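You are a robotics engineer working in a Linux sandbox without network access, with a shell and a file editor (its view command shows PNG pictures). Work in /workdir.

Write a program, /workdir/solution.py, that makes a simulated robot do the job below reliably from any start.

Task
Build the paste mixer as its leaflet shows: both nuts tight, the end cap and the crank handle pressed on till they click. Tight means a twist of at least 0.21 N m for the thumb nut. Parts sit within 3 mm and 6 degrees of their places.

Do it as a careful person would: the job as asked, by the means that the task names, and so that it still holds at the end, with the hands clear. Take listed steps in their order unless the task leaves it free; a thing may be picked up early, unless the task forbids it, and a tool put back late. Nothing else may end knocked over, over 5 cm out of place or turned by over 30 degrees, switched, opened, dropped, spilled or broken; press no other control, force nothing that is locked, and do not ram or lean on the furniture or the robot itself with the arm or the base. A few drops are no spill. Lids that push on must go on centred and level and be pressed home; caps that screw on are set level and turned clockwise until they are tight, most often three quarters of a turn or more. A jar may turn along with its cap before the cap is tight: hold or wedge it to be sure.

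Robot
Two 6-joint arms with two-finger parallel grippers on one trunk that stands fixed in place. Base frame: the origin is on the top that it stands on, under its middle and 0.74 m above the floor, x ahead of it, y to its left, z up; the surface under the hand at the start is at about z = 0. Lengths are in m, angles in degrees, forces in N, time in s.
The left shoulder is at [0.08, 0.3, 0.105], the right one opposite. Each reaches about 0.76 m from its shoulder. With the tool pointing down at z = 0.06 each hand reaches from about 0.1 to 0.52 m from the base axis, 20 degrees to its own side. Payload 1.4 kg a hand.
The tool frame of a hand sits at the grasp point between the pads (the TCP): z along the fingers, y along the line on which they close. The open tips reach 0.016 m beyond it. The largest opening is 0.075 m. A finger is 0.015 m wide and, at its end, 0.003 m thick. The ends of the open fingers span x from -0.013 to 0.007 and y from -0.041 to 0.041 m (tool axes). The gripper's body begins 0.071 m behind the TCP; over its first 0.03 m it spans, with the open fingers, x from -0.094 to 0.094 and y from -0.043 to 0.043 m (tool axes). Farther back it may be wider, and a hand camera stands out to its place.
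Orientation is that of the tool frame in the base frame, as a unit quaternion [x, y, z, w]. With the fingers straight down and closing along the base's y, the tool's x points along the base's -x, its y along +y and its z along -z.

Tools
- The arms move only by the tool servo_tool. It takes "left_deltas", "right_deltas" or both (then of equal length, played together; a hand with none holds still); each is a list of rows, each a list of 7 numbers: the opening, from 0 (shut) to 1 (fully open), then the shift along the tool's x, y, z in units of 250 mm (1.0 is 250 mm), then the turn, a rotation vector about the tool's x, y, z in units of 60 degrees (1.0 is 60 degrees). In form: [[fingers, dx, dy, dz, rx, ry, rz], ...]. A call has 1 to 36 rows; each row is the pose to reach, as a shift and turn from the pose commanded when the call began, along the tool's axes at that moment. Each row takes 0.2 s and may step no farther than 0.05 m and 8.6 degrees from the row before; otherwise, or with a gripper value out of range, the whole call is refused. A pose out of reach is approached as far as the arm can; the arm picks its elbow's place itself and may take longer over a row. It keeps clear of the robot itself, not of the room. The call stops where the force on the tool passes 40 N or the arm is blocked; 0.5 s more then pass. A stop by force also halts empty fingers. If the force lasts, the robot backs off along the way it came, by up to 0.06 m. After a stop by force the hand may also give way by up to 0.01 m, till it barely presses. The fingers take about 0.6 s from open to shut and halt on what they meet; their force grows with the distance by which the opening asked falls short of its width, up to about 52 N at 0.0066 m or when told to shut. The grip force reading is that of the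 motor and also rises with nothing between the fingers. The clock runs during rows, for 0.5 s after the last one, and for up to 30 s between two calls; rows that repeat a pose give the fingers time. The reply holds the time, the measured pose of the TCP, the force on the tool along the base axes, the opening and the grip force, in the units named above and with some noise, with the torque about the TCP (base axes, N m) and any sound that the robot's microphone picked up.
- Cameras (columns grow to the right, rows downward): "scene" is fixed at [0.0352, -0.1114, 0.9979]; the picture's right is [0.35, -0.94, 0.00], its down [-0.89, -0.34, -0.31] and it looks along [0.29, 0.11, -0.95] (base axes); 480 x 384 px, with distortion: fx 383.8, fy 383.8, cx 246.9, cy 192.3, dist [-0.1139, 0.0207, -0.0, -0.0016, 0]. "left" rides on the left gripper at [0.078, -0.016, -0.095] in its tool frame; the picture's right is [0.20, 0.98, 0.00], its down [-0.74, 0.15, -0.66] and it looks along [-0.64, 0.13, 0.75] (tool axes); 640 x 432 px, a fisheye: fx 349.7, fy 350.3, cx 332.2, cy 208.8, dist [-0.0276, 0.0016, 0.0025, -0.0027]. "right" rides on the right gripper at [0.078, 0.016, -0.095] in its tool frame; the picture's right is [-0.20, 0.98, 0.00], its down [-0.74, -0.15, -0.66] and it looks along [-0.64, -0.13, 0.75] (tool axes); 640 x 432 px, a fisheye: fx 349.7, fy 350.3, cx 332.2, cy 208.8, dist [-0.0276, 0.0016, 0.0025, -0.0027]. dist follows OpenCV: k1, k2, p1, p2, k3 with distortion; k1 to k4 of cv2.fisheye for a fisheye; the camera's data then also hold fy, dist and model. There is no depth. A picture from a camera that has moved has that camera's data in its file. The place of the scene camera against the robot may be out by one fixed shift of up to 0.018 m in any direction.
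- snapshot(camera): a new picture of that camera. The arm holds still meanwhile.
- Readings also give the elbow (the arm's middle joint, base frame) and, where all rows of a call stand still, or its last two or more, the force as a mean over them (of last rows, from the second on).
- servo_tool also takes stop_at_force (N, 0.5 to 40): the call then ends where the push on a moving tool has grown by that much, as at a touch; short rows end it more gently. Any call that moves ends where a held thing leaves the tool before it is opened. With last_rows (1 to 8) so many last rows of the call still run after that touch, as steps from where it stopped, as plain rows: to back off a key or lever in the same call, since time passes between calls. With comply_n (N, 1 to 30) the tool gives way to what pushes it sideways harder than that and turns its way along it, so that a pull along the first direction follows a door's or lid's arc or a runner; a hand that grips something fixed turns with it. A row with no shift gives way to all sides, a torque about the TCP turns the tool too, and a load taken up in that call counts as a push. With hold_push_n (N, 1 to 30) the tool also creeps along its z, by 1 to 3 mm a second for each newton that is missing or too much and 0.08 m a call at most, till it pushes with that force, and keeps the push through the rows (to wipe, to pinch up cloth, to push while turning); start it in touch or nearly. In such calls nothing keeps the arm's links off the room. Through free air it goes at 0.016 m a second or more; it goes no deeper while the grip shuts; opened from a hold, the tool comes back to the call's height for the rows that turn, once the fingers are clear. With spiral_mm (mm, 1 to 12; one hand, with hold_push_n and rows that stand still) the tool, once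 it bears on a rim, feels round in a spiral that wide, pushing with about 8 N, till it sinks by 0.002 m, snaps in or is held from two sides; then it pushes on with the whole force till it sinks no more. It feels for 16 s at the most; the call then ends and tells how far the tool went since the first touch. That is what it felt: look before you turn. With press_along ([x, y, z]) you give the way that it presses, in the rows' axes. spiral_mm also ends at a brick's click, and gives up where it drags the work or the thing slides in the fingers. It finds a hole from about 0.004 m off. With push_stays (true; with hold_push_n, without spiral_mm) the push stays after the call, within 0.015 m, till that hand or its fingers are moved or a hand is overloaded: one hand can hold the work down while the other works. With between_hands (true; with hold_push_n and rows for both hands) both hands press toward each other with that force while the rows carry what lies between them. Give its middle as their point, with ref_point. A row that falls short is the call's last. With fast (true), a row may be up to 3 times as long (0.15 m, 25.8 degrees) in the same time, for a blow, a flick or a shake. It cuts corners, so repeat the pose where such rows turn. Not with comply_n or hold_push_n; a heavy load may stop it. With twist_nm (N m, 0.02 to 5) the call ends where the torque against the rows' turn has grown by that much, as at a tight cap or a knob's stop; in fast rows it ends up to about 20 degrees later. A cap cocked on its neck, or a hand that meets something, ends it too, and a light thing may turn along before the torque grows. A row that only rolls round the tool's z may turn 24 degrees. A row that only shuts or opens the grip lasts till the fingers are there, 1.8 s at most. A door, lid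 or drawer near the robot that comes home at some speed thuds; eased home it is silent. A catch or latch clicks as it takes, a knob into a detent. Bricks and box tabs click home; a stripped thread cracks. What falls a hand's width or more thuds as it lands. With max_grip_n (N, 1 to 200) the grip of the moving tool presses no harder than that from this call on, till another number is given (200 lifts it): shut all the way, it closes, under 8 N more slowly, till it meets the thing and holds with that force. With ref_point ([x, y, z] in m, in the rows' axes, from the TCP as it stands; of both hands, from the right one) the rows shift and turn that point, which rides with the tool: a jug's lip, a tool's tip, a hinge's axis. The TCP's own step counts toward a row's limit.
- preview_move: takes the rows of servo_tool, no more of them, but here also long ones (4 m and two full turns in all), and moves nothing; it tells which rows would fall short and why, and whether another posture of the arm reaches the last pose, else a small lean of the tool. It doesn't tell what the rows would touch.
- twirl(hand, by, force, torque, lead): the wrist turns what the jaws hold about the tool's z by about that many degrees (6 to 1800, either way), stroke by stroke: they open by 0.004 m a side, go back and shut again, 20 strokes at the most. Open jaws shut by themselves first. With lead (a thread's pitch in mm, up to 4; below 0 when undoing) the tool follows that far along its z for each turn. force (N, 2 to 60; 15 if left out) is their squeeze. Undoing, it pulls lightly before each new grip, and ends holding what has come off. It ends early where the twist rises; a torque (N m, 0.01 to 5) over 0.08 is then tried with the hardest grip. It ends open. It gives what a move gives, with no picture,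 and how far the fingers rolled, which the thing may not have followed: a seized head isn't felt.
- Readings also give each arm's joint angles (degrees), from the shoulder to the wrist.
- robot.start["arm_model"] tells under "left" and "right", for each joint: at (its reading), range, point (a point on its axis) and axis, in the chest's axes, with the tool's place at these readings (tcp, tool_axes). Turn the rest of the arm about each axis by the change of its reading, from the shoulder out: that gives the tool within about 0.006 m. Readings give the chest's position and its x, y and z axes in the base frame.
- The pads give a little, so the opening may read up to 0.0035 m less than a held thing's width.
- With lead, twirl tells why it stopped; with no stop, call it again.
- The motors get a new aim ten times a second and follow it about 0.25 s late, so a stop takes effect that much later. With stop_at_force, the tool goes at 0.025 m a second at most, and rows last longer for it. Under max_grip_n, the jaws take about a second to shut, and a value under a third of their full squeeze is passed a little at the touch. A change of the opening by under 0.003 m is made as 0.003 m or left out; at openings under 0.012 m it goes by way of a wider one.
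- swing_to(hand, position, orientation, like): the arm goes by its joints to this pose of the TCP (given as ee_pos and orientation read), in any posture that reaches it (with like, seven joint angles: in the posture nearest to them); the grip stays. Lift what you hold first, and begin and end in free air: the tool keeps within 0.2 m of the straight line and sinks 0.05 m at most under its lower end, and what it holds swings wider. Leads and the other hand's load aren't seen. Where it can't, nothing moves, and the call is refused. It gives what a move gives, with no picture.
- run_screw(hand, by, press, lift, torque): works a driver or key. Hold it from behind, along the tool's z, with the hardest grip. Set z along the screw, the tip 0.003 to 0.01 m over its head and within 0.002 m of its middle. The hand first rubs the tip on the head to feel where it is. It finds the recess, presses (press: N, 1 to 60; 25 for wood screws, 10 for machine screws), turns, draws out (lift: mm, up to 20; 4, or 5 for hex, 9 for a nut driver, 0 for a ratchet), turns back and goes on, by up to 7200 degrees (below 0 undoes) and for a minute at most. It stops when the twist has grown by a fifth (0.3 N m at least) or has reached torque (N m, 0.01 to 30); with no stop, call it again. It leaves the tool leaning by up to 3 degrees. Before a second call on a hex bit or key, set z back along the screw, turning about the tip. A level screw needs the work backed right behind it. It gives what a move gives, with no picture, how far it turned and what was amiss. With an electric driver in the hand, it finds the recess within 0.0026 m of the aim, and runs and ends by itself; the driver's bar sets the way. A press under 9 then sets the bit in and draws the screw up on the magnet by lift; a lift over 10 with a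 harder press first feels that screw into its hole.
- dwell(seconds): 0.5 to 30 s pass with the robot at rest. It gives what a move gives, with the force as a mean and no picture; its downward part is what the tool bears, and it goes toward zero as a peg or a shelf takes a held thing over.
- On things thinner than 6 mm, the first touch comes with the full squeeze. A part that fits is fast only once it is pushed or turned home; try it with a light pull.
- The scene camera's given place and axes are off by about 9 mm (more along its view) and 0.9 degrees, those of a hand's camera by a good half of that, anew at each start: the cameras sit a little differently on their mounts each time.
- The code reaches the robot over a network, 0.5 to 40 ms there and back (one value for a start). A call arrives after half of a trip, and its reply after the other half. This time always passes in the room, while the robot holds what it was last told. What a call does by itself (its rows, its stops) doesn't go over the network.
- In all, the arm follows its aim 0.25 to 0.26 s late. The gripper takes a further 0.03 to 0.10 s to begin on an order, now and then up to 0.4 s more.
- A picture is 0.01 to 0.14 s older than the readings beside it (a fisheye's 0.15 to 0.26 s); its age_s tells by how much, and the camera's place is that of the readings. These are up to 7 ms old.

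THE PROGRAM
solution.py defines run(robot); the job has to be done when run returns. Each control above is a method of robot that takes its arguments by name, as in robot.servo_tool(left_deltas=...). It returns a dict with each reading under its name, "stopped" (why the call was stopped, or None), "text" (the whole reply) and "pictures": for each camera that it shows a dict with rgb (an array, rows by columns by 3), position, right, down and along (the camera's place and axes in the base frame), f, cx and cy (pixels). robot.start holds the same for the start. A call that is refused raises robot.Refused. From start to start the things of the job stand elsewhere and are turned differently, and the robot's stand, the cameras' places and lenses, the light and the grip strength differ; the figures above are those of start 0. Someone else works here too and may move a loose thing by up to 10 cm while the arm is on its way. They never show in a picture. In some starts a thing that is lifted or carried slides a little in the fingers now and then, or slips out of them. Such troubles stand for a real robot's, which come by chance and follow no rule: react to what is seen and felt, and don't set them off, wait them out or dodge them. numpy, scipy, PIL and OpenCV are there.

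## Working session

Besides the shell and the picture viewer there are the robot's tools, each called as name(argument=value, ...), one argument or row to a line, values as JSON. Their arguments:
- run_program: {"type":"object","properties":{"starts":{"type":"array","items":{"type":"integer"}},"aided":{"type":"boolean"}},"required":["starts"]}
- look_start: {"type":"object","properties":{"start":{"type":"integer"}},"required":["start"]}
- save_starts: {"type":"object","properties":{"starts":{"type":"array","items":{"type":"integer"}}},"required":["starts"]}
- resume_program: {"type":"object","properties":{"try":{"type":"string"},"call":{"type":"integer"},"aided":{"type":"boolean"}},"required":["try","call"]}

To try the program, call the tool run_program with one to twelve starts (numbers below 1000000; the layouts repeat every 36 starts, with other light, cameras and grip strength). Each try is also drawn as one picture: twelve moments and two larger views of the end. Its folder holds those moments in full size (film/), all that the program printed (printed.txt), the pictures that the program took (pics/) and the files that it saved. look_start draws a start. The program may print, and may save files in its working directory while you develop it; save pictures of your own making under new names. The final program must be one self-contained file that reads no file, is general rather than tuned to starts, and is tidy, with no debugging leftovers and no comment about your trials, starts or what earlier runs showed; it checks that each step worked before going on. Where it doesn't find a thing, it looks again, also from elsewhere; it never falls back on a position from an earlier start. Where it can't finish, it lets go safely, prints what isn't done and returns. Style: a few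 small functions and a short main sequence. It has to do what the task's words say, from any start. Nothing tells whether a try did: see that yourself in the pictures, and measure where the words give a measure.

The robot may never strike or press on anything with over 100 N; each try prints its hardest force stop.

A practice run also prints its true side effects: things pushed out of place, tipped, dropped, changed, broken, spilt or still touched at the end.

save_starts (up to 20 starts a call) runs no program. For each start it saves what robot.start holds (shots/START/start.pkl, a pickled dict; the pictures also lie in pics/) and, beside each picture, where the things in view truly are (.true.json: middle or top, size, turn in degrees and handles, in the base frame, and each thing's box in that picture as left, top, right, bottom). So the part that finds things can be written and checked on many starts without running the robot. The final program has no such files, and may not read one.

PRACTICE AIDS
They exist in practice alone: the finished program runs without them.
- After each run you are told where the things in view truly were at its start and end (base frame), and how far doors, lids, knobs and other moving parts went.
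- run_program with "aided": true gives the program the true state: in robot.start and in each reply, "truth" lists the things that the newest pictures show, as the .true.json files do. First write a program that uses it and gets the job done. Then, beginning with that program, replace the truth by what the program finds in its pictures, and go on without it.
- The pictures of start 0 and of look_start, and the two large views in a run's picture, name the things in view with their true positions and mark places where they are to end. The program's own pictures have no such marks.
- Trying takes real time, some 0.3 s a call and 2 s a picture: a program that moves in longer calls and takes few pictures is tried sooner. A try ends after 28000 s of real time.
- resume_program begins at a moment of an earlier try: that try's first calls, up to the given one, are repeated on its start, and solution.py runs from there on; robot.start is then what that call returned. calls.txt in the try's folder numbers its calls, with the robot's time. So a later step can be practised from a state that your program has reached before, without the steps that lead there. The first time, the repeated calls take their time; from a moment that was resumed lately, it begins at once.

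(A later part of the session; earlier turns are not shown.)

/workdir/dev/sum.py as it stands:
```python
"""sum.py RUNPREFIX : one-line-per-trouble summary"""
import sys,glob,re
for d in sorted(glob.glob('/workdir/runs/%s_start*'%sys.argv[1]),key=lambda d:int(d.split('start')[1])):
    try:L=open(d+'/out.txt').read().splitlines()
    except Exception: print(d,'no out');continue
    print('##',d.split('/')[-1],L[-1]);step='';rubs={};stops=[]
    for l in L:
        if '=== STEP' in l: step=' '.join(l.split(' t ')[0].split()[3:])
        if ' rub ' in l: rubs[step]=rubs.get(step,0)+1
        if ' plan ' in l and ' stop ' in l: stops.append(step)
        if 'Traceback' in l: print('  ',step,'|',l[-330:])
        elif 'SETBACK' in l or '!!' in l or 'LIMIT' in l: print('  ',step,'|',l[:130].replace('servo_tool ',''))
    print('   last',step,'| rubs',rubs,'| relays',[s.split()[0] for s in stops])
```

run_program(
  starts=[12,13,14,15,16,17,18,19,20,21,22,23],
  aided=true,
)

```text
start 12: the program ran to its end; ended at 1184 s after 1011 calls; force stops 0; side effects: none; picture: runs/024_start12/film.png
truly, at the start (base frame, m): mixer base middle [0.361, 0.081, 0.066], turned -92.0 degrees; mixer bowl middle [0.204, 0.352, 0.024], turned 0.0 degrees; gear deck middle [0.41, 0.376, 0.025], turned -86.0 degrees; gear cover middle [0.491, 0.383, 0.015], turned -86.0 degrees; long sleeve middle [0.139, -0.039, 0.028], turned 21.0 degrees; short sleeve middle [0.345, 0.378, 0.015], turned -15.0 degrees; beater middle [0.486, 0.094, 0.013], turned 137.0 degrees; small gear middle [0.363, -0.162, 0.01], turned 58.0 degrees; long sleeve middle [0.205, 0.201, 0.028], turned -160.0 degrees; short sleeve middle [0.291, -0.151, 0.015], turned 104.0 degrees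; beater middle [0.261, -0.093, 0.013], turned 95.0 degrees; small gear middle [0.168, 0.117, 0.01], turned -77.0 degrees; drive gear middle [0.216, -0.251, 0.035], turned 61.0 degrees; crank arm middle [0.491, -0.041, 0.015], turned -11.0 degrees; thumb nut middle [0.533, -0.205, 0.007], turned 64.0 degrees; end cap middle [0.381, -0.328, 0.007], turned -171.0 degrees
truly, at the end (base frame, m): mixer base middle [0.36, 0.081, 0.066], turned -92.0 degrees; mixer bowl middle [0.361, 0.078, 0.04], turned -157.0 degrees; gear deck middle [0.36, 0.081, 0.085], turned -92.0 degrees; gear cover middle [0.361, 0.081, 0.11], turned -92.0 degrees; long sleeve middle [0.358, -0.023, 0.044], turned 35.0 degrees; short sleeve middle [0.364, 0.186, 0.093], turned -48.0 degrees; beater middle [0.361, 0.099, 0.064], turned 89.0 degrees; small gear middle [0.361, 0.1, 0.095], turned 89.0 degrees; long sleeve middle [0.364, 0.185, 0.044], turned -179.0 degrees; short sleeve middle [0.357, -0.023, 0.093], turned 102.0 degrees; beater middle [0.36, 0.062, 0.064], turned 134.0 degrees; small gear middle [0.36, 0.063, 0.095], turned -46.0 degrees; drive gear middle [0.358, 0.02, 0.12], turned 111.0 degrees; crank arm middle [0.491, -0.041, 0.015], turned -11.0 degrees; thumb nut middle [0.364, 0.185, 0.12], turned 11.0 degrees; thumb nut middle [0.357, -0.023, 0.12], turned 71.0 degrees
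Setback: the bush is not in the fingers
Setback: the bush is not in the fingers
Setback: the bush is not in the fingers
Setback: the bush is not in the fingers
Setback: no grip reaches the crank
Setback: no grip reaches the crank
Setback: no grip reaches the crank
Setback: no grip reaches the crank
Setback: no grip reaches the crank
Setback: no grip reaches the crank
Not done: the crank and all that follows it.

start 13: the program ran to its end; ended at 1089 s after 928 calls; force stops 0; side effects: none; picture: runs/024_start13/film.png
truly, at the start (base frame, m): mixer base middle [0.355, 0.23, 0.066], turned -90.0 degrees; mixer bowl middle [0.164, 0.482, 0.024], turned -29.0 degrees; gear deck middle [0.394, 0.606, 0.025], turned -110.0 degrees; gear cover middle [0.464, 0.505, 0.015], turned -103.0 degrees; long sleeve middle [0.163, 0.244, 0.028], turned -87.0 degrees; short sleeve middle [0.247, 0.262, 0.015], turned 29.0 degrees; beater middle [0.148, 0.004, 0.013], turned -145.0 degrees; small gear middle [0.33, -0.165, 0.01], turned -152.0 degrees; long sleeve middle [0.233, 0.337, 0.028], turned -61.0 degrees; short sleeve middle [0.134, -0.096, 0.015], turned 175.0 degrees; beater middle [0.247, 0.124, 0.013], turned -144.0 degrees; small gear middle [0.49, 0.171, 0.01], turned -43.0 degrees; bush middle [0.251, 0.028, 0.004], turned -113.0 degrees; drive gear middle [0.095, 0.12, 0.035], turned 16.0 degrees; crank arm middle [0.475, 0.275, 0.015], turned 113.0 degrees; thumb nut middle [0.382, 0.026, 0.007], turned -126.0 degrees
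truly, at the end (base frame, m): mixer base middle [0.355, 0.23, 0.066], turned -90.0 degrees; gear deck middle [0.394, 0.606, 0.025], turned -110.0 degrees; gear cover middle [0.464, 0.505, 0.015], turned -103.0 degrees; long sleeve middle [0.171, -0.149, 0.028], turned 143.0 degrees; short sleeve middle [0.247, 0.262, 0.015], turned 29.0 degrees; beater middle [0.148, 0.004, 0.013], turned -145.0 degrees; small gear middle [0.33, -0.165, 0.01], turned -152.0 degrees; long sleeve middle [0.355, 0.334, 0.044], turned 105.0 degrees; short sleeve middle [0.134, -0.096, 0.015], turned 175.0 degrees; beater middle [0.247, 0.124, 0.013], turned -144.0 degrees; bush middle [0.251, 0.028, 0.004], turned -113.0 degrees; drive gear middle [0.095, 0.12, 0.035], turned 16.0 degrees; thumb nut middle [0.258, -0.211, 0.007], turned 118.0 degrees; crank handle middle [0.17, 0.193, 0.011], turned 30.0 degrees; column middle [0.265, -0.335, 0.024], turned -90.0 degrees; boiler middle [0.27, -0.44, 0.033], turned -90.0 degrees
Setback: the long sleeve is nowhere to be seen
Setback: the long sleeve does not go down
Setback: the long sleeve does not go down
Setback: the long sleeve does not go down
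Setback: the long sleeve does not go down
Setback: the long sleeve does not go down
Not done: the long sleeve and all that follows it.

start 14: the program ran to its end; ended at 1376 s after 1240 calls; force stops 0; side effects: none; picture: runs/024_start14/film.png
truly, at the start (base frame, m): mixer base middle [0.298, 0.102, 0.066], turned -84.0 degrees; mixer bowl middle [0.236, 0.437, 0.024], turned 71.0 degrees; gear deck middle [0.397, 0.435, 0.025], turned -91.0 degrees; gear cover middle [0.479, 0.434, 0.015], turned -91.0 degrees; long sleeve middle [0.188, 0.171, 0.028], turned -163.0 degrees; short sleeve middle [0.233, 0.287, 0.015], turned 38.0 degrees; beater middle [0.429, -0.212, 0.013], turned -115.0 degrees; long sleeve middle [0.18, 0.019, 0.028], turned -131.0 degrees; short sleeve middle [0.43, 0.178, 0.015], turned 36.0 degrees; beater middle [0.441, -0.031, 0.013], turned 104.0 degrees; small gear middle [0.363, -0.335, 0.01], turned 49.0 degrees; bush middle [0.221, -0.219, 0.004], turned -101.0 degrees; drive gear middle [0.089, -0.143, 0.035], turned -36.0 degrees; crank arm middle [0.462, 0.244, 0.015], turned -81.0 degrees; thumb nut middle [0.098, 0.051, 0.007], turned 67.0 degrees; thumb nut middle [0.4, -0.107, 0.007], turned -99.0 degrees
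truly, at the end (base frame, m): mixer base middle [0.298, 0.102, 0.066], turned -84.0 degrees; mixer bowl middle [0.301, 0.1, 0.04], turned 24.0 degrees; gear deck middle [0.298, 0.102, 0.085], turned -84.0 degrees; gear cover middle [0.297, 0.102, 0.11], turned -84.0 degrees; short sleeve middle [0.287, 0.206, 0.093], turned 44.0 degrees; small gear middle [0.3, 0.085, 0.095], turned 24.0 degrees; long sleeve middle [0.308, -0.001, 0.044], turned -127.0 degrees; short sleeve middle [0.308, -0.001, 0.093], turned 12.0 degrees; beater middle [0.297, 0.12, 0.064], turned 36.0 degrees; small gear middle [0.297, 0.12, 0.095], turned 126.0 degrees; drive gear middle [0.304, 0.041, 0.121], turned 21.0 degrees; crank arm middle [0.312, 0.02, 0.148], turned -69.0 degrees; thumb nut middle [0.287, 0.206, 0.12], turned 66.0 degrees; thumb nut middle [0.308, -0.001, 0.12], turned -69.0 degrees; crank handle middle [0.321, -0.002, 0.157], turned 170.0 degrees; end cap middle [0.304, 0.04, 0.153], turned 67.0 degrees
Setback: the short sleeve does not go down
The paste mixer is built.

start 15: the program ran to its end; ended at 1023 s after 912 calls; force stops 0; side effects: none; picture: runs/024_start15/film.png
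truly, at the start (base frame, m): mixer base middle [0.358, 0.134, 0.066], turned -85.0 degrees; mixer bowl middle [0.203, 0.421, 0.024], turned 174.0 degrees; gear deck middle [0.411, 0.423, 0.025], turned -86.0 degrees; gear cover middle [0.492, 0.429, 0.015], turned -86.0 degrees; long sleeve middle [0.22, 0.166, 0.028], turned -180.0 degrees; short sleeve middle [0.171, 0.06, 0.015], turned -91.0 degrees; beater middle [0.505, 0.19, 0.013], turned -73.0 degrees; small gear middle [0.059, -0.144, 0.01], turned -94.0 degrees; long sleeve middle [0.47, 0.075, 0.028], turned -24.0 degrees; short sleeve middle [0.261, -0.174, 0.015], turned -41.0 degrees; beater middle [0.292, -0.047, 0.013], turned 80.0 degrees; small gear middle [0.125, -0.06, 0.01], turned -90.0 degrees; bush middle [0.135, 0.0, 0.004], turned 62.0 degrees; drive gear middle [0.233, 0.087, 0.035], turned 26.0 degrees; crank arm middle [0.533, -0.152, 0.015], turned 99.0 degrees; thumb nut middle [0.252, -0.241, 0.007], turned 75.0 degrees
truly, at the end (base frame, m): mixer base middle [0.358, 0.134, 0.066], turned -85.0 degrees; mixer bowl middle [0.359, 0.131, 0.04], turned 10.0 degrees; gear deck middle [0.358, 0.134, 0.085], turned -85.0 degrees; gear cover middle [0.358, 0.135, 0.11], turned -85.0 degrees; long sleeve middle [0.349, 0.238, 0.044], turned 156.0 degrees; beater middle [0.356, 0.152, 0.064], turned 125.0 degrees; small gear middle [0.356, 0.153, 0.095], turned -55.0 degrees; long sleeve middle [0.367, 0.031, 0.044], turned -34.0 degrees; short sleeve middle [0.367, 0.031, 0.093], turned -51.0 degrees; beater middle [0.36, 0.115, 0.064], turned 140.0 degrees; small gear middle [0.36, 0.115, 0.095], turned -40.0 degrees; drive gear middle [0.363, 0.073, 0.12], turned 93.0 degrees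; crank arm middle [0.533, -0.152, 0.015], turned 99.0 degrees; thumb nut middle [0.349, 0.238, 0.12], turned 103.0 degrees; thumb nut middle [0.367, 0.031, 0.12], turned -68.0 degrees; crank handle middle [0.427, -0.202, 0.011], turned 92.0 degrees
Setback: no grip reaches the crank
Setback: no grip reaches the crank
Setback: no grip reaches the crank
Setback: no grip reaches the crank
Setback: no grip reaches the crank
Setback: no grip reaches the crank
Not done: the crank and all that follows it.

start 16: the program ran to its end; ended at 1080 s after 992 calls; force stops 0; side effects: mx tip is still touched; picture: runs/024_start16/film.png
truly, at the start (base frame, m): mixer base middle [0.355, 0.03, 0.066], turned -90.0 degrees; mixer bowl middle [0.285, 0.323, 0.024], turned -90.0 degrees; gear deck middle [0.414, 0.329, 0.025], turned -93.0 degrees; gear cover middle [0.495, 0.324, 0.015], turned -93.0 degrees; long sleeve middle [0.247, -0.116, 0.028], turned -106.0 degrees; short sleeve middle [0.102, -0.13, 0.015], turned -139.0 degrees; beater middle [0.478, -0.007, 0.013], turned 35.0 degrees; small gear middle [0.314, -0.208, 0.01], turned 20.0 degrees; long sleeve middle [0.255, -0.044, 0.028], turned 47.0 degrees; short sleeve middle [0.223, 0.152, 0.015], turned -127.0 degrees; beater middle [0.425, -0.314, 0.013], turned 107.0 degrees; small gear middle [0.319, -0.304, 0.01], turned 26.0 degrees; bush middle [0.379, -0.214, 0.004], turned -141.0 degrees; drive gear middle [0.409, -0.391, 0.035], turned 56.0 degrees; crank arm middle [0.201, -0.276, 0.015], turned 175.0 degrees; thumb nut middle [0.484, 0.125, 0.007], turned -15.0 degrees
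truly, at the end (base frame, m): mixer base middle [0.355, 0.03, 0.066], turned -90.0 degrees; mixer bowl middle [0.357, 0.027, 0.04], turned 162.0 degrees; gear deck middle [0.356, 0.03, 0.085], turned -90.0 degrees; gear cover middle [0.356, 0.03, 0.11], turned -90.0 degrees; long sleeve middle [0.355, -0.074, 0.044], turned -106.0 degrees; short sleeve middle [0.355, -0.074, 0.093], turned -124.0 degrees; beater middle [0.356, 0.048, 0.064], turned 60.0 degrees; small gear middle [0.356, 0.013, 0.095], turned 44.0 degrees; long sleeve middle [0.355, 0.134, 0.044], turned 63.0 degrees; short sleeve middle [0.355, 0.134, 0.093], turned 174.0 degrees; beater middle [0.356, 0.012, 0.064], turned 134.0 degrees; small gear middle [0.357, 0.048, 0.095], turned 150.0 degrees; drive gear middle [0.355, -0.032, 0.121], turned 90.0 degrees; crank arm middle [0.355, -0.054, 0.148], turned -90.0 degrees; thumb nut middle [0.355, 0.134, 0.12], turned -22.0 degrees; thumb nut middle [0.355, -0.074, 0.12], turned 105.0 degrees
Setback: the short sleeve was not where it had been seen
Setback: the short sleeve cannot reach its place in this grip
Setback: the cap sits badly in the fingers
Setback: there is nowhere to put the cap
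Setback: there is nowhere to put the cap
Setback: there is nowhere to put the cap
Setback: there is nowhere to put the cap
Setback: there is nowhere to put the cap
Setback: there is nowhere to put the cap
Setback: there is nowhere to put the cap
Setback: there is nowhere to put the cap
Setback: there is nowhere to put the cap
Setback: there is nowhere to put the cap
Setback: there is nowhere to put the cap
Not done: the cap and all that follows it.

start 17: the program ran to its end; ended at 397 s after 332 calls; force stops 0; side effects: none; picture: runs/024_start17/film.png
truly, at the start (base frame, m): mixer base middle [0.355, 0.13, 0.066], turned -90.0 degrees; mixer bowl middle [0.222, 0.466, 0.024], turned 5.0 degrees; gear deck middle [0.409, 0.443, 0.025], turned -94.0 degrees; gear cover middle [0.491, 0.437, 0.015], turned -94.0 degrees; long sleeve middle [0.191, 0.053, 0.028], turned 32.0 degrees; short sleeve middle [0.23, 0.118, 0.015], turned 79.0 degrees; beater middle [0.159, -0.11, 0.013], turned 161.0 degrees; small gear middle [0.485, 0.235, 0.01], turned 110.0 degrees; long sleeve middle [0.513, 0.113, 0.028], turned -111.0 degrees; short sleeve middle [0.259, 0.036, 0.015], turned -11.0 degrees; beater middle [0.491, -0.004, 0.013], turned -110.0 degrees; small gear middle [0.283, -0.062, 0.01], turned -119.0 degrees; drive gear middle [0.57, -0.172, 0.035], turned -32.0 degrees; crank arm middle [0.395, -0.167, 0.015], turned -161.0 degrees; thumb nut middle [0.169, 0.193, 0.007], turned 113.0 degrees; thumb nut middle [0.307, 0.321, 0.007], turned 48.0 degrees
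truly, at the end (base frame, m): mixer base middle [0.355, 0.13, 0.066], turned -90.0 degrees; mixer bowl middle [0.358, 0.127, 0.04], turned -135.0 degrees; gear deck middle [0.355, 0.131, 0.085], turned -90.0 degrees; gear cover middle [0.491, 0.437, 0.015], turned -94.0 degrees; long sleeve middle [0.355, 0.026, 0.044], turned 16.0 degrees; short sleeve middle [0.23, 0.118, 0.015], turned 79.0 degrees; beater middle [0.159, -0.11, 0.013], turned 161.0 degrees; small gear middle [0.485, 0.235, 0.01], turned 110.0 degrees; long sleeve middle [0.355, 0.234, 0.044], turned -96.0 degrees; short sleeve middle [0.259, 0.036, 0.015], turned -11.0 degrees; beater middle [0.491, -0.004, 0.013], turned -110.0 degrees; small gear middle [0.283, -0.062, 0.01], turned -119.0 degrees; bush middle [0.355, 0.07, 0.082], turned -58.0 degrees; drive gear middle [0.57, -0.172, 0.035], turned -32.0 degrees; crank arm middle [0.395, -0.167, 0.015], turned -161.0 degrees; thumb nut middle [0.169, 0.193, 0.007], turned 113.0 degrees
Setback: no grip reaches the beater
Setback: no grip reaches the beater
Setback: no grip reaches the beater
Setback: no grip reaches the beater
Setback: no grip reaches the beater
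Setback: no grip reaches the beater
Not done: the beater and all that follows it.

start 18: the program ran to its end; ended at 1203 s after 1089 calls; force stops 0; side effects: none; picture: runs/024_start18/film.png
truly, at the start (base frame, m): mixer base middle [0.355, 0.33, 0.066], turned -90.0 degrees; mixer bowl middle [0.15, 0.49, 0.024], turned 24.0 degrees; gear deck middle [0.368, 0.609, 0.025], turned -80.0 degrees; gear cover middle [0.449, 0.624, 0.015], turned -80.0 degrees; long sleeve middle [0.236, 0.121, 0.028], turned -56.0 degrees; short sleeve middle [0.34, 0.126, 0.015], turned 169.0 degrees; beater middle [0.11, 0.163, 0.013], turned 65.0 degrees; small gear middle [0.099, 0.061, 0.01], turned -19.0 degrees; long sleeve middle [0.275, 0.51, 0.028], turned -133.0 degrees; short sleeve middle [0.26, 0.443, 0.015], turned 79.0 degrees; beater middle [0.584, 0.063, 0.013], turned -40.0 degrees; small gear middle [0.236, 0.316, 0.01], turned -113.0 degrees; bush middle [0.319, 0.081, 0.004], turned -35.0 degrees; drive gear middle [0.283, 0.001, 0.035], turned -63.0 degrees; crank arm middle [0.487, 0.408, 0.015], turned 138.0 degrees; thumb nut middle [0.226, 0.242, 0.007], turned -15.0 degrees
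truly, at the end (base frame, m): mixer base middle [0.355, 0.33, 0.066], turned -90.0 degrees; mixer bowl middle [0.358, 0.333, 0.04], turned 76.0 degrees; gear deck middle [0.355, 0.33, 0.085], turned -90.0 degrees; gear cover middle [0.355, 0.331, 0.11], turned -90.0 degrees; beater middle [0.356, 0.349, 0.064], turned 119.0 degrees; small gear middle [0.356, 0.349, 0.095], turned -60.0 degrees; beater middle [0.355, 0.312, 0.064], turned 76.0 degrees; small gear middle [0.355, 0.312, 0.095], turned -112.0 degrees; drive gear middle [0.355, 0.269, 0.121], turned 9.0 degrees; crank arm middle [0.359, 0.247, 0.148], turned -82.0 degrees; thumb nut middle [0.355, 0.226, 0.12], turned -50.0 degrees; thumb nut middle [0.355, 0.434, 0.12], turned 26.0 degrees; crank handle middle [0.363, 0.223, 0.156], turned 162.0 degrees; end cap middle [0.355, 0.268, 0.153], turned 170.0 degrees; boiler middle [0.27, -0.34, 0.033], turned -90.0 degrees; column middle [0.265, -0.235, 0.024], turned -90.0 degrees
The paste mixer is built.

start 19: the program ran to its end; ended at 1301 s after 1188 calls; force stops 0; side effects: none; picture: runs/024_start19/film.png
truly, at the start (base frame, m): mixer base middle [0.337, -0.013, 0.066], turned -87.0 degrees; mixer bowl middle [0.245, 0.307, 0.024], turned -125.0 degrees; gear deck middle [0.42, 0.258, 0.025], turned -90.0 degrees; gear cover middle [0.502, 0.258, 0.015], turned -90.0 degrees; long sleeve middle [0.123, 0.177, 0.028], turned -178.0 degrees; short sleeve middle [0.162, 0.175, 0.015], turned 95.0 degrees; beater middle [0.182, 0.031, 0.013], turned -72.0 degrees; small gear middle [0.113, -0.112, 0.01], turned 9.0 degrees; short sleeve middle [0.184, -0.188, 0.015], turned 21.0 degrees; beater middle [0.371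, -0.243, 0.013], turned 59.0 degrees; small gear middle [0.168, -0.285, 0.01], turned -84.0 degrees; bush middle [0.345, -0.18, 0.004], turned 68.0 degrees; drive gear middle [0.517, -0.353, 0.035], turned -8.0 degrees; crank arm middle [0.518, -0.025, 0.015], turned 107.0 degrees; thumb nut middle [0.266, -0.308, 0.007], turned 164.0 degrees; thumb nut middle [0.279, -0.366, 0.007], turned -4.0 degrees
truly, at the end (base frame, m): mixer base middle [0.337, -0.013, 0.066], turned -87.0 degrees; mixer bowl middle [0.339, -0.017, 0.04], turned 112.0 degrees; gear deck middle [0.338, -0.013, 0.085], turned -87.0 degrees; gear cover middle [0.338, -0.013, 0.11], turned -87.0 degrees; long sleeve middle [0.343, -0.117, 0.044], turned 140.0 degrees; short sleeve middle [0.332, 0.09, 0.093], turned 54.0 degrees; beater middle [0.337, 0.005, 0.064], turned 62.0 degrees; small gear middle [0.339, -0.032, 0.095], turned 48.0 degrees; long sleeve middle [0.332, 0.091, 0.044], turned -153.0 degrees; short sleeve middle [0.343, -0.118, 0.093], turned 24.0 degrees; beater middle [0.339, -0.032, 0.064], turned 138.0 degrees; small gear middle [0.338, 0.005, 0.095], turned -28.0 degrees; drive gear middle [0.341, -0.075, 0.121], turned 4.0 degrees; crank arm middle [0.342, -0.098, 0.148], turned -86.0 degrees; thumb nut middle [0.332, 0.09, 0.12], turned 146.0 degrees; thumb nut middle [0.343, -0.117, 0.12], turned -53.0 degrees
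Setback: the cap was not where it had been seen
The paste mixer is built.

start 20: the program ran to its end; ended at 1227 s after 1133 calls; force stops 0; side effects: none; picture: runs/024_start20/film.png
truly, at the start (base frame, m): mixer base middle [0.314, 0.124, 0.066], turned -77.0 degrees; mixer bowl middle [0.236, 0.47, 0.024], turned -81.0 degrees; gear deck middle [0.409, 0.398, 0.025], turned -91.0 degrees; gear cover middle [0.491, 0.397, 0.015], turned -91.0 degrees; long sleeve middle [0.34, 0.468, 0.028], turned 150.0 degrees; short sleeve middle [0.453, 0.104, 0.015], turned 32.0 degrees; beater middle [0.202, -0.267, 0.013], turned 18.0 degrees; small gear middle [0.533, -0.172, 0.01], turned -60.0 degrees; long sleeve middle [0.305, -0.061, 0.028], turned 161.0 degrees; short sleeve middle [0.5, 0.069, 0.015], turned 172.0 degrees; beater middle [0.288, -0.145, 0.013], turned -5.0 degrees; small gear middle [0.414, -0.249, 0.01], turned -46.0 degrees; bush middle [0.191, -0.133, 0.004], turned -17.0 degrees; drive gear middle [0.046, -0.109, 0.035], turned 32.0 degrees; crank arm middle [0.482, 0.2, 0.015], turned -117.0 degrees; thumb nut middle [0.152, 0.091, 0.007], turned 176.0 degrees
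truly, at the end (base frame, m): mixer base middle [0.314, 0.124, 0.066], turned -77.0 degrees; mixer bowl middle [0.317, 0.121, 0.04], turned 153.0 degrees; gear deck middle [0.314, 0.123, 0.085], turned -77.0 degrees; gear cover middle [0.314, 0.123, 0.11], turned -77.0 degrees; beater middle [0.317, 0.105, 0.064], turned 149.0 degrees; small gear middle [0.318, 0.106, 0.095], turned -26.0 degrees; beater middle [0.309, 0.142, 0.064], turned 162.0 degrees; small gear middle [0.309, 0.142, 0.095], turned -18.0 degrees; drive gear middle [0.327, 0.063, 0.121], turned 99.0 degrees; crank arm middle [0.33, 0.04, 0.148], turned -81.0 degrees; thumb nut middle [0.337, 0.022, 0.12], turned 135.0 degrees; thumb nut middle [0.291, 0.225, 0.12], turned -102.0 degrees; crank handle middle [0.333, 0.017, 0.156], turned -169.0 degrees; end cap middle [0.327, 0.062, 0.153], turned -132.0 degrees; column middle [0.265, -0.435, 0.024], turned -90.0 degrees; boiler middle [0.27, -0.54, 0.033], turned -90.0 degrees
Setback: the cap was not where it had been seen
The paste mixer is built.

start 21: the program ran to its end; ended at 1400 s after 1220 calls; force stops 0; side effects: mx tip is still touched; picture: runs/024_start21/film.png
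truly, at the start (base frame, m): mixer base middle [0.324, 0.064, 0.066], turned -88.0 degrees; mixer bowl middle [0.28, 0.364, 0.024], turned -23.0 degrees; gear deck middle [0.402, 0.349, 0.025], turned -92.0 degrees; gear cover middle [0.484, 0.346, 0.015], turned -92.0 degrees; long sleeve middle [0.243, 0.255, 0.028], turned 30.0 degrees; short sleeve middle [0.146, -0.141, 0.015], turned -60.0 degrees; beater middle [0.446, 0.116, 0.013], turned 96.0 degrees; small gear middle [0.353, -0.162, 0.01], turned -173.0 degrees; long sleeve middle [0.256, -0.136, 0.028], turned 38.0 degrees; short sleeve middle [0.175, 0.001, 0.015], turned 26.0 degrees; beater middle [0.186, -0.318, 0.013], turned -30.0 degrees; small gear middle [0.588, -0.117, 0.01], turned 100.0 degrees; bush middle [0.309, -0.243, 0.004], turned -40.0 degrees; drive gear middle [0.368, -0.25, 0.035], turned -14.0 degrees; crank arm middle [0.475, 0.179, 0.015], turned -101.0 degrees; thumb nut middle [0.141, -0.079, 0.007], turned 107.0 degrees
truly, at the end (base frame, m): mixer base middle [0.324, 0.064, 0.066], turned -88.0 degrees; mixer bowl middle [0.325, 0.06, 0.04], turned -146.0 degrees; gear deck middle [0.324, 0.064, 0.085], turned -88.0 degrees; gear cover middle [0.324, 0.064, 0.11], turned -88.0 degrees; long sleeve middle [0.32, 0.168, 0.044], turned 17.0 degrees; short sleeve middle [0.328, -0.04, 0.093], turned -59.0 degrees; beater middle [0.324, 0.083, 0.064], turned 52.0 degrees; small gear middle [0.324, 0.046, 0.095], turned -159.0 degrees; long sleeve middle [0.328, -0.04, 0.044], turned 39.0 degrees; beater middle [0.325, 0.046, 0.064], turned 111.0 degrees; small gear middle [0.324, 0.083, 0.095], turned 142.0 degrees; bush middle [0.326, 0.004, 0.082], turned -54.0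 degrees; drive gear middle [0.327, 0.001, 0.121], turned -1.0 degrees; crank arm middle [0.326, -0.022, 0.148], turned -92.0 degrees; thumb nut middle [0.328, -0.04, 0.12], turned 120.0 degrees; thumb nut middle [0.32, 0.168, 0.12], turned -10.0 degrees
Setback: the beater was not where it had been seen
Setback: something is in the arm's way
Setback: the cap does not go down
Setback: there is nowhere to put the cap
Setback: there is nowhere to put the cap
Setback: there is nowhere to put the cap
Setback: there is nowhere to put the cap
Setback: there is nowhere to put the cap
Setback: there is nowhere to put the cap
Setback: there is nowhere to put the cap
Setback: there is nowhere to put the cap
Setback: there is nowhere to put the cap
Setback: there is nowhere to put the cap
Setback: there is nowhere to put the cap
Not done: the cap and all that follows it.

start 22: the program ran to its end; ended at 1506 s after 1348 calls; force stops 0; side effects: none; picture: runs/024_start22/film.png
truly, at the start (base frame, m): mixer base middle [0.318, -0.073, 0.066], turned -77.0 degrees; mixer bowl middle [0.155, 0.142, 0.024], turned -6.0 degrees; gear deck middle [0.4, 0.211, 0.025], turned -95.0 degrees; gear cover middle [0.482, 0.204, 0.015], turned -95.0 degrees; long sleeve middle [0.507, -0.078, 0.028], turned -7.0 degrees; beater middle [0.504, -0.193, 0.013], turned -179.0 degrees; small gear middle [0.45, 0.032, 0.01], turned 177.0 degrees; long sleeve middle [0.175, 0.016, 0.028], turned -88.0 degrees; short sleeve middle [0.096, -0.149, 0.015], turned -5.0 degrees; beater middle [0.499, -0.411, 0.013], turned 19.0 degrees; small gear middle [0.573, -0.307, 0.01], turned 16.0 degrees; drive gear middle [0.226, -0.332, 0.035], turned -101.0 degrees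; crank arm middle [0.384, -0.286, 0.015], turned -22.0 degrees; thumb nut middle [0.311, -0.302, 0.007], turned -2.0 degrees; thumb nut middle [0.315, -0.474, 0.007], turned 39.0 degrees; crank handle middle [0.446, -0.19, 0.011], turned -145.0 degrees
truly, at the end (base frame, m): mixer base middle [0.318, -0.073, 0.066], turned -77.0 degrees; mixer bowl middle [0.32, -0.07, 0.04], turned -33.0 degrees; gear deck middle [0.318, -0.073, 0.085], turned -77.0 degrees; gear cover middle [0.317, -0.073, 0.11], turned -77.0 degrees; long sleeve middle [0.341, -0.175, 0.044], turned -27.0 degrees; short sleeve middle [0.295, 0.029, 0.093], turned -136.0 degrees; beater middle [0.314, -0.055, 0.064], turned 133.0 degrees; small gear middle [0.322, -0.092, 0.095], turned 149.0 degrees; long sleeve middle [0.295, 0.029, 0.044], turned -120.0 degrees; short sleeve middle [0.341, -0.175, 0.093], turned 170.0 degrees; beater middle [0.322, -0.091, 0.064], turned 148.0 degrees; small gear middle [0.314, -0.054, 0.095], turned 43.0 degrees; drive gear middle [0.331, -0.133, 0.121], turned -169.0 degrees; crank arm middle [0.335, -0.155, 0.148], turned -79.0 degrees; thumb nut middle [0.295, 0.029, 0.12], turned -10.0 degrees; thumb nut middle [0.341, -0.174, 0.12], turned 60.0 degrees
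Setback: something is in the arm's way
Setback: the short sleeve does not go down
Setback: the short sleeve does not go down
Setback: the cap was not where it had been seen
The paste mixer is built.

start 23: the program ran to its end; ended at 1221 s after 1037 calls; force stops 0; side effects: none; picture: runs/024_start23/film.png
truly, at the start (base frame, m): mixer base middle [0.324, 0.003, 0.066], turned -91.0 degrees; mixer bowl middle [0.181, 0.199, 0.024], turned -179.0 degrees; gear deck middle [0.323, 0.342, 0.013], turned -85.0 degrees; gear cover middle [0.486, 0.323, 0.015], turned -90.0 degrees; long sleeve middle [0.49, 0.121, 0.028], turned -123.0 degrees; short sleeve middle [0.194, -0.042, 0.015], turned 110.0 degrees; beater middle [0.494, -0.018, 0.013], turned 21.0 degrees; small gear middle [0.467, -0.328, 0.01], turned 111.0 degrees; long sleeve middle [0.221, 0.084, 0.028], turned 121.0 degrees; short sleeve middle [0.445, 0.165, 0.015], turned -75.0 degrees; beater middle [0.395, -0.193, 0.013], turned -21.0 degrees; small gear middle [0.49, -0.103, 0.01], turned 58.0 degrees; bush middle [0.228, -0.115, 0.004], turned -150.0 degrees; drive gear middle [0.385, -0.41, 0.035], turned -37.0 degrees; crank arm middle [0.037, -0.114, 0.015], turned -57.0 degrees; thumb nut middle [0.163, 0.017, 0.007], turned -81.0 degrees
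truly, at the end (base frame, m): mixer base middle [0.324, 0.003, 0.066], turned -91.0 degrees; mixer bowl middle [0.322, 0.004, 0.04], turned 139.0 degrees; gear deck middle [0.324, 0.003, 0.085], turned -91.0 degrees; gear cover middle [0.324, 0.003, 0.11], turned -91.0 degrees; long sleeve middle [0.322, -0.102, 0.044], turned -156.0 degrees; short sleeve middle [0.322, -0.101, 0.093], turned 109.0 degrees; beater middle [0.324, 0.022, 0.064], turned 89.0 degrees; small gear middle [0.325, 0.022, 0.095], turned 179.0 degrees; long sleeve middle [0.326, 0.106, 0.044], turned 120.0 degrees; short sleeve middle [0.326, 0.106, 0.093], turned -74.0 degrees; beater middle [0.324, -0.015, 0.064], turned 133.0 degrees; small gear middle [0.323, -0.015, 0.095], turned 43.0 degrees; bush middle [0.323, -0.058, 0.082], turned -136.0 degrees; drive gear middle [0.323, -0.058, 0.12], turned -1.0 degrees; crank arm middle [0.037, -0.114, 0.015], turned -57.0 degrees; thumb nut middle [0.326, 0.107, 0.12], turned -60.0 degrees
Setback: the nut does not go down
Setback: no free way for the arm
Setback: no free way for the arm
Setback: the crank is not in the fingers
Setback: no free way for the arm
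Setback: no free way for the arm
Setback: no free way for the arm
Not done: the crank and all that follows it.
```

```bash
cd /workdir && python3 dev/sum.py 024
```

```text
## 024_start12 [1011] END t 1184 real 1827 cpu 68
   4 bush | [306] !! None [('right hand out of reach, approached as far as the arm can', "row 1 (row 1: the arm would meet the robo
   4 bush | [309] !! None [('right hand out of reach, approached as far as the arm can', "row 1 (row 1: the arm would meet the robo
   4 bush | [310] !! None [('right hand out of reach, approached as far as the arm can', "row 1 (row 1: the arm would meet the robo
   4 bush | [311] !! None [('right hand out of reach, approached as far as the arm can', "row 1 (row 1: the arm would meet the robo
   4 bush | [312] !! None [('right hand out of reach, approached as far as the arm can', "row 1 (row 1: the arm would meet the robo
   4 bush | [313] !! None [('right hand out of reach, approached as far as the arm can', "row 1 (row 1: the arm would meet the robo
   4 bush | [314] !! None [('right hand out of reach, approached as far as the arm can', "row 1 (row 1: the arm would meet the robo
   4 bush | [315] !! None [('right hand out of reach, approached as far as the arm can', "row 1 (row 1: the arm would meet the robo
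   4 bush | [316] !! None [('right hand out of reach, approached as far as the arm can', "row 1 (row 1: the arm would meet the robo
   4 bush | [322] SETBACK the bush is not in the fingers
   4 bush | [338] !! None [('right hand out of reach, approached as far as the arm can', "row 1 (row 1: the arm would meet the robo
   4 bush | [341] !! None [('right hand out of reach, approached as far as the arm can', "row 1 (row 1: the arm would meet the robo
   4 bush | [342] !! None [('right hand out of reach, approached as far as the arm can', "row 1 (row 1: the arm would meet the robo
   4 bush | [343] !! None [('right hand out of reach, approached as far as the arm can', "row 1 (row 1: the arm would meet the robo
   4 bush | [344] !! None [('right hand out of reach, approached as far as the arm can', "row 1 (row 1: the arm would meet the robo
   4 bush | [345] !! None [('right hand out of reach, approached as far as the arm can', "row 1 (row 1: the arm would meet the robo
   4 bush | [346] !! None [('right hand out of reach, approached as far as the arm can', "row 1 (row 1: the arm would meet the robo
   4 bush | [347] !! None [('right hand out of reach, approached as far as the arm can', "row 1 (row 1: the arm would meet the robo
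   4 bush | [348] !! None [('right hand out of reach, approached as far as the arm can', "row 1 (row 1: the arm would meet the robo
   4 bush | [354] SETBACK the bush is not in the fingers
   4 bush | [370] !! None [('right hand out of reach, approached as far as the arm can', "row 1 (row 1: the arm would meet the robo
   4 bush | [373] !! None [('right hand out of reach, approached as far as the arm can', "row 1 (row 1: the arm would meet the robo
   4 bush | [374] !! None [('right hand out of reach, approached as far as the arm can', "row 1 (row 1: the arm would meet the robo
   4 bush | [375] !! None [('right hand out of reach, approached as far as the arm can', "row 1 (row 1: the arm would meet the robo
   4 bush | [376] !! None [('right hand out of reach, approached as far as the arm can', "row 1 (row 1: the arm would meet the robo
   4 bush | [377] !! None [('right hand out of reach, approached as far as the arm can', "row 1 (row 1: the arm would meet the robo
   4 bush | [378] !! None [('right hand out of reach, approached as far as the arm can', "row 1 (row 1: the arm would meet the robo
   4 bush | [379] !! None [('right hand out of reach, approached as far as the arm can', "row 1 (row 1: the arm would meet the robo
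   4 bush | [380] !! None [('right hand out of reach, approached as far as the arm can', "row 1 (row 1: the arm would meet the robo
   4 bush | [386] SETBACK the bush is not in the fingers
   4 bush | [401] !! None [('right hand out of reach, approached as far as the arm can', "row 2 (row 2: the arm would meet the robo
   4 bush | [404] !! None [('right hand out of reach, approached as far as the arm can', "row 4 (row 4: the arm would meet the robo
   4 bush | [405] !! None [('right hand out of reach, approached as far as the arm can', "row 1 (row 1: the arm would meet the robo
   4 bush | [406] !! None [('right hand out of reach, approached as far as the arm can', "row 1 (row 1: the arm would meet the robo
   4 bush | [407] !! None [('right hand out of reach, approached as far as the arm can', "row 1 (row 1: the arm would meet the robo
   4 bush | [408] !! None [('right hand out of reach, approached as far as the arm can', "row 1 (row 1: the arm would meet the robo
   4 bush | [409] !! None [('right hand out of reach, approached as far as the arm can', "row 1 (row 1: the arm would meet the robo
   4 bush | [410] !! None [('right hand out of reach, approached as far as the arm can', "row 1 (row 1: the arm would meet the robo
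   4 bush | [411] !! None [('right hand out of reach, approached as far as the arm can', "row 1 (row 1: the arm would meet the robo
   4 bush | [417] SETBACK the bush is not in the fingers
   15 crank | [1010] SETBACK no grip reaches the crank
   15 crank | [1010] SETBACK no grip reaches the crank
   15 crank | [1010] SETBACK no grip reaches the crank
   15 crank | [1010] SETBACK no grip reaches the crank
   15 crank | [1010] SETBACK no grip reaches the crank
   15 crank | [1010] SETBACK no grip reaches the crank
   last 15 crank | rubs {'0 long sleeve': 2, '1 long sleeve': 2, '5 beater': 2, '6 beater': 1, '8 small gear': 2, '12 cover': 2} | relays ['5']
## 024_start13 [928] END t 1089 real 1426 cpu 46
   0 long sleeve | [267] SETBACK the long sleeve is nowhere to be seen
   0 long sleeve | [399] SETBACK the long sleeve does not go down
   0 long sleeve | [542] SETBACK the long sleeve does not go down
   0 long sleeve | [657] SETBACK the long sleeve does not go down
   0 long sleeve | [769] SETBACK the long sleeve does not go down
   0 long sleeve | [913] SETBACK the long sleeve does not go down
   last 0 long sleeve | rubs {'0 long sleeve': 206} | relays ['0', '0', '0']
## 024_start14 [1240] END t 1376 real 2808 cpu 61
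   10 short sleeve | [666] SETBACK the short sleeve does not go down
   16 cap | [1181] !! None [('heard', 'snap')]
   17 handle | [1234] !! None [('heard', 'snap')]
   last 17 handle | rubs {'0 long sleeve': 1, '4 bush': 1, '10 short sleeve': 43, '15 crank': 63} | relays ['5']
## 024_start15 [912] END t 1023 real 1736 cpu 52
   14 nut | [894] !! stopped in row 7 (left hand): the held thing left the tool; the commanded pose is now the measured one
   14 nut | [896] !! stopped in row 6 (left hand): the held thing left the tool; the commanded pose is now the measured one
   15 crank | [910] SETBACK no grip reaches the crank
   15 crank | [910] SETBACK no grip reaches the crank
   15 crank | [910] SETBACK no grip reaches the crank
   15 crank | [910] SETBACK no grip reaches the crank
   15 crank | [910] SETBACK no grip reaches the crank
   15 crank | [910] SETBACK no grip reaches the crank
   last 15 crank | rubs {'0 long sleeve': 5, '6 beater': 14, '12 cover': 4} | relays ['5']
## 024_start16 [992] END t 1080 real 1618 cpu 61
   10 short sleeve | [578] SETBACK the short sleeve was not where it had been seen
   11 short sleeve | [638] SETBACK the short sleeve cannot reach its place in this grip
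   16 cap | [992] SETBACK the cap sits badly in the fingers
   16 cap | [992] SETBACK there is nowhere to put the cap
   16 cap | [992] SETBACK there is nowhere to put the cap
   16 cap | [992] SETBACK there is nowhere to put the cap
   16 cap | [992] SETBACK there is nowhere to put the cap
   16 cap | [992] SETBACK there is nowhere to put the cap
   16 cap | [992] SETBACK there is nowhere to put the cap
   16 cap | [992] SETBACK there is nowhere to put the cap
   16 cap | [992] SETBACK there is nowhere to put the cap
   16 cap | [992] SETBACK there is nowhere to put the cap
   16 cap | [992] SETBACK there is nowhere to put the cap
   16 cap | [992] SETBACK there is nowhere to put the cap
   last 16 cap | rubs {'0 long sleeve': 3} | relays ['5', '15']
## 024_start17 [332] END t 396 real 528 cpu 64
   5 beater | [331] SETBACK no grip reaches the beater
   5 beater | [331] SETBACK no grip reaches the beater
   5 beater | [331] SETBACK no grip reaches the beater
   5 beater | [331] SETBACK no grip reaches the beater
   5 beater | [331] SETBACK no grip reaches the beater
   5 beater | [331] SETBACK no grip reaches the beater
   last 5 beater | rubs {'3 deck': 2} | relays []
## 024_start18 [1089] END t 1203 real 1924 cpu 75
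   16 cap | [1004] !! None [('heard', 'snap')]
   17 handle | [1083] !! None [('heard', 'snap')]
   last 17 handle | rubs {'1 long sleeve': 2, '3 deck': 1, '10 short sleeve': 5} | relays ['0', '6', '15', '17']
## 024_start19 [1188] END t 1301 real 2080 cpu 64
   1 long sleeve | [197] !! None [('right hand out of reach, approached as far as the arm can', "row 1 (row 1: the arm would meet the robo
   1 long sleeve | [198] !! None [('right hand out of reach, approached as far as the arm can', "row 1 (row 1: the arm would meet the robo
   1 long sleeve | [199] !! None [('right hand out of reach, approached as far as the arm can', "row 1 (row 1: the arm would meet the robo
   1 long sleeve | [200] !! None [('right hand out of reach, approached as far as the arm can', "row 1 (row 1: the arm would meet the robo
   1 long sleeve | [201] !! None [('right hand out of reach, approached as far as the arm can', "row 1 (row 1: the arm would meet the robo
   1 long sleeve | [202] !! None [('right hand out of reach, approached as far as the arm can', "row 1 (row 1: the arm would meet the robo
   1 long sleeve | [203] !! None [('right hand out of reach, approached as far as the arm can', "row 1 (row 1: the arm would meet the robo
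   1 long sleeve | [204] !! None [('right hand out of reach, approached as far as the arm can', "row 1 (row 1: the arm would meet the robo
   16 cap | [1079] SETBACK the cap was not where it had been seen
   16 cap | [1130] !! None [('heard', 'snap')]
   17 handle | [1182] !! None [('heard', 'snap')]
   last 17 handle | rubs {'0 long sleeve': 10, '5 beater': 30, '9 small gear': 1} | relays ['6', '15', '16']
## 024_start20 [1133] END t 1227 real 2142 cpu 59
   16 cap | [982] SETBACK the cap was not where it had been seen
   16 cap | [1036] !! None [('heard', 'snap')]
   17 handle | [1127] !! None [('heard', 'snap')]
   last 17 handle | rubs {'0 long sleeve': 3, '3 deck': 3, '6 beater': 1, '16 cap': 1, '17 handle': 18} | relays ['0', '6']
## 024_start21 [1220] END t 1400 real 2654 cpu 74
   6 beater | [481] SETBACK the beater was not where it had been seen
   9 small gear | [602] SETBACK something is in the arm's way
   16 cap | [1220] SETBACK the cap does not go down
   16 cap | [1220] SETBACK there is nowhere to put the cap
   16 cap | [1220] SETBACK there is nowhere to put the cap
   16 cap | [1220] SETBACK there is nowhere to put the cap
   16 cap | [1220] SETBACK there is nowhere to put the cap
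   16 cap | [1220] SETBACK there is nowhere to put the cap
   16 cap | [1220] SETBACK there is nowhere to put the cap
   16 cap | [1220] SETBACK there is nowhere to put the cap
   16 cap | [1220] SETBACK there is nowhere to put the cap
   16 cap | [1220] SETBACK there is nowhere to put the cap
   16 cap | [1220] SETBACK there is nowhere to put the cap
   16 cap | [1220] SETBACK there is nowhere to put the cap
   last 16 cap | rubs {'0 long sleeve': 3, '1 long sleeve': 24, '3 deck': 3, '5 beater': 1, '9 small gear': 60, '11 short sleeve': 9, '15 crank': 1, '16 cap': 40} | relays ['5', '6', '16']
## 024_start22 [1348] END t 1506 real 2721 cpu 68
   5 beater | [339] SETBACK something is in the arm's way
   11 short sleeve | [699] SETBACK the short sleeve does not go down
   11 short sleeve | [821] SETBACK the short sleeve does not go down
   14 nut | [1140] !! stopped in row 7 (right hand): the held thing left the tool; the commanded pose is now the measured one
   14 nut | [1142] !! stopped in row 5 (right hand): the held thing left the tool; the commanded pose is now the measured one
   16 cap | [1241] SETBACK the cap was not where it had been seen
   16 cap | [1288] !! None [('heard', 'snap')]
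   17 handle | [1342] !! None [('heard', 'snap')]
   last 17 handle | rubs {'1 long sleeve': 5, '6 beater': 5, '9 small gear': 8, '11 short sleeve': 80, '15 crank': 3} | relays ['11', '15']
## 024_start23 [1037] END t 1221 real 2207 cpu 92
   14 nut | [895] SETBACK the nut does not go down
   15 crank | [1011] SETBACK no free way for the arm
   15 crank | [1011] SETBACK no free way for the arm
   15 crank | [1013] !! None [('right hand out of reach, approached as far as the arm can', "row 1 (row 1: the arm would meet the rob
   15 crank | [1016] !! None [('right hand out of reach, approached as far as the arm can', "row 1 (row 1: the arm would meet the rob
   15 crank | [1019] !! None [('right hand out of reach, approached as far as the arm can', "row 1 (row 1: the arm would meet the rob
   15 crank | [1020] !! None [('right hand out of reach, approached as far as the arm can', "row 1 (row 1: the arm would meet the rob
   15 crank | [1021] !! None [('right hand out of reach, approached as far as the arm can', "row 1 (row 1: the arm would meet the rob
   15 crank | [1022] !! None [('right hand out of reach, approached as far as the arm can', "row 1 (row 1: the arm would meet the rob
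   15 crank | [1023] !! None [('right hand out of reach, approached as far as the arm can', "row 1 (row 1: the arm would meet the rob
   15 crank | [1024] !! None [('right hand out of reach, approached as far as the arm can', "row 1 (row 1: the arm would meet the rob
   15 crank | [1025] !! None [('right hand out of reach, approached as far as the arm can', "row 1 (row 1: the arm would meet the rob
   15 crank | [1026] !! None [('right hand out of reach, approached as far as the arm can', "row 1 (row 1: the arm would meet the rob
   15 crank | [1032] SETBACK the crank is not in the fingers
   15 crank | [1036] SETBACK no free way for the arm
   15 crank | [1036] SETBACK no free way for the arm
   15 crank | [1036] SETBACK no free way for the arm
   last 15 crank | rubs {'0 long sleeve': 2, '1 long sleeve': 15, '4 bush': 1, '6 beater': 6, '14 nut': 46} | relays ['15', '15', '15', '15', '15', '15']
```

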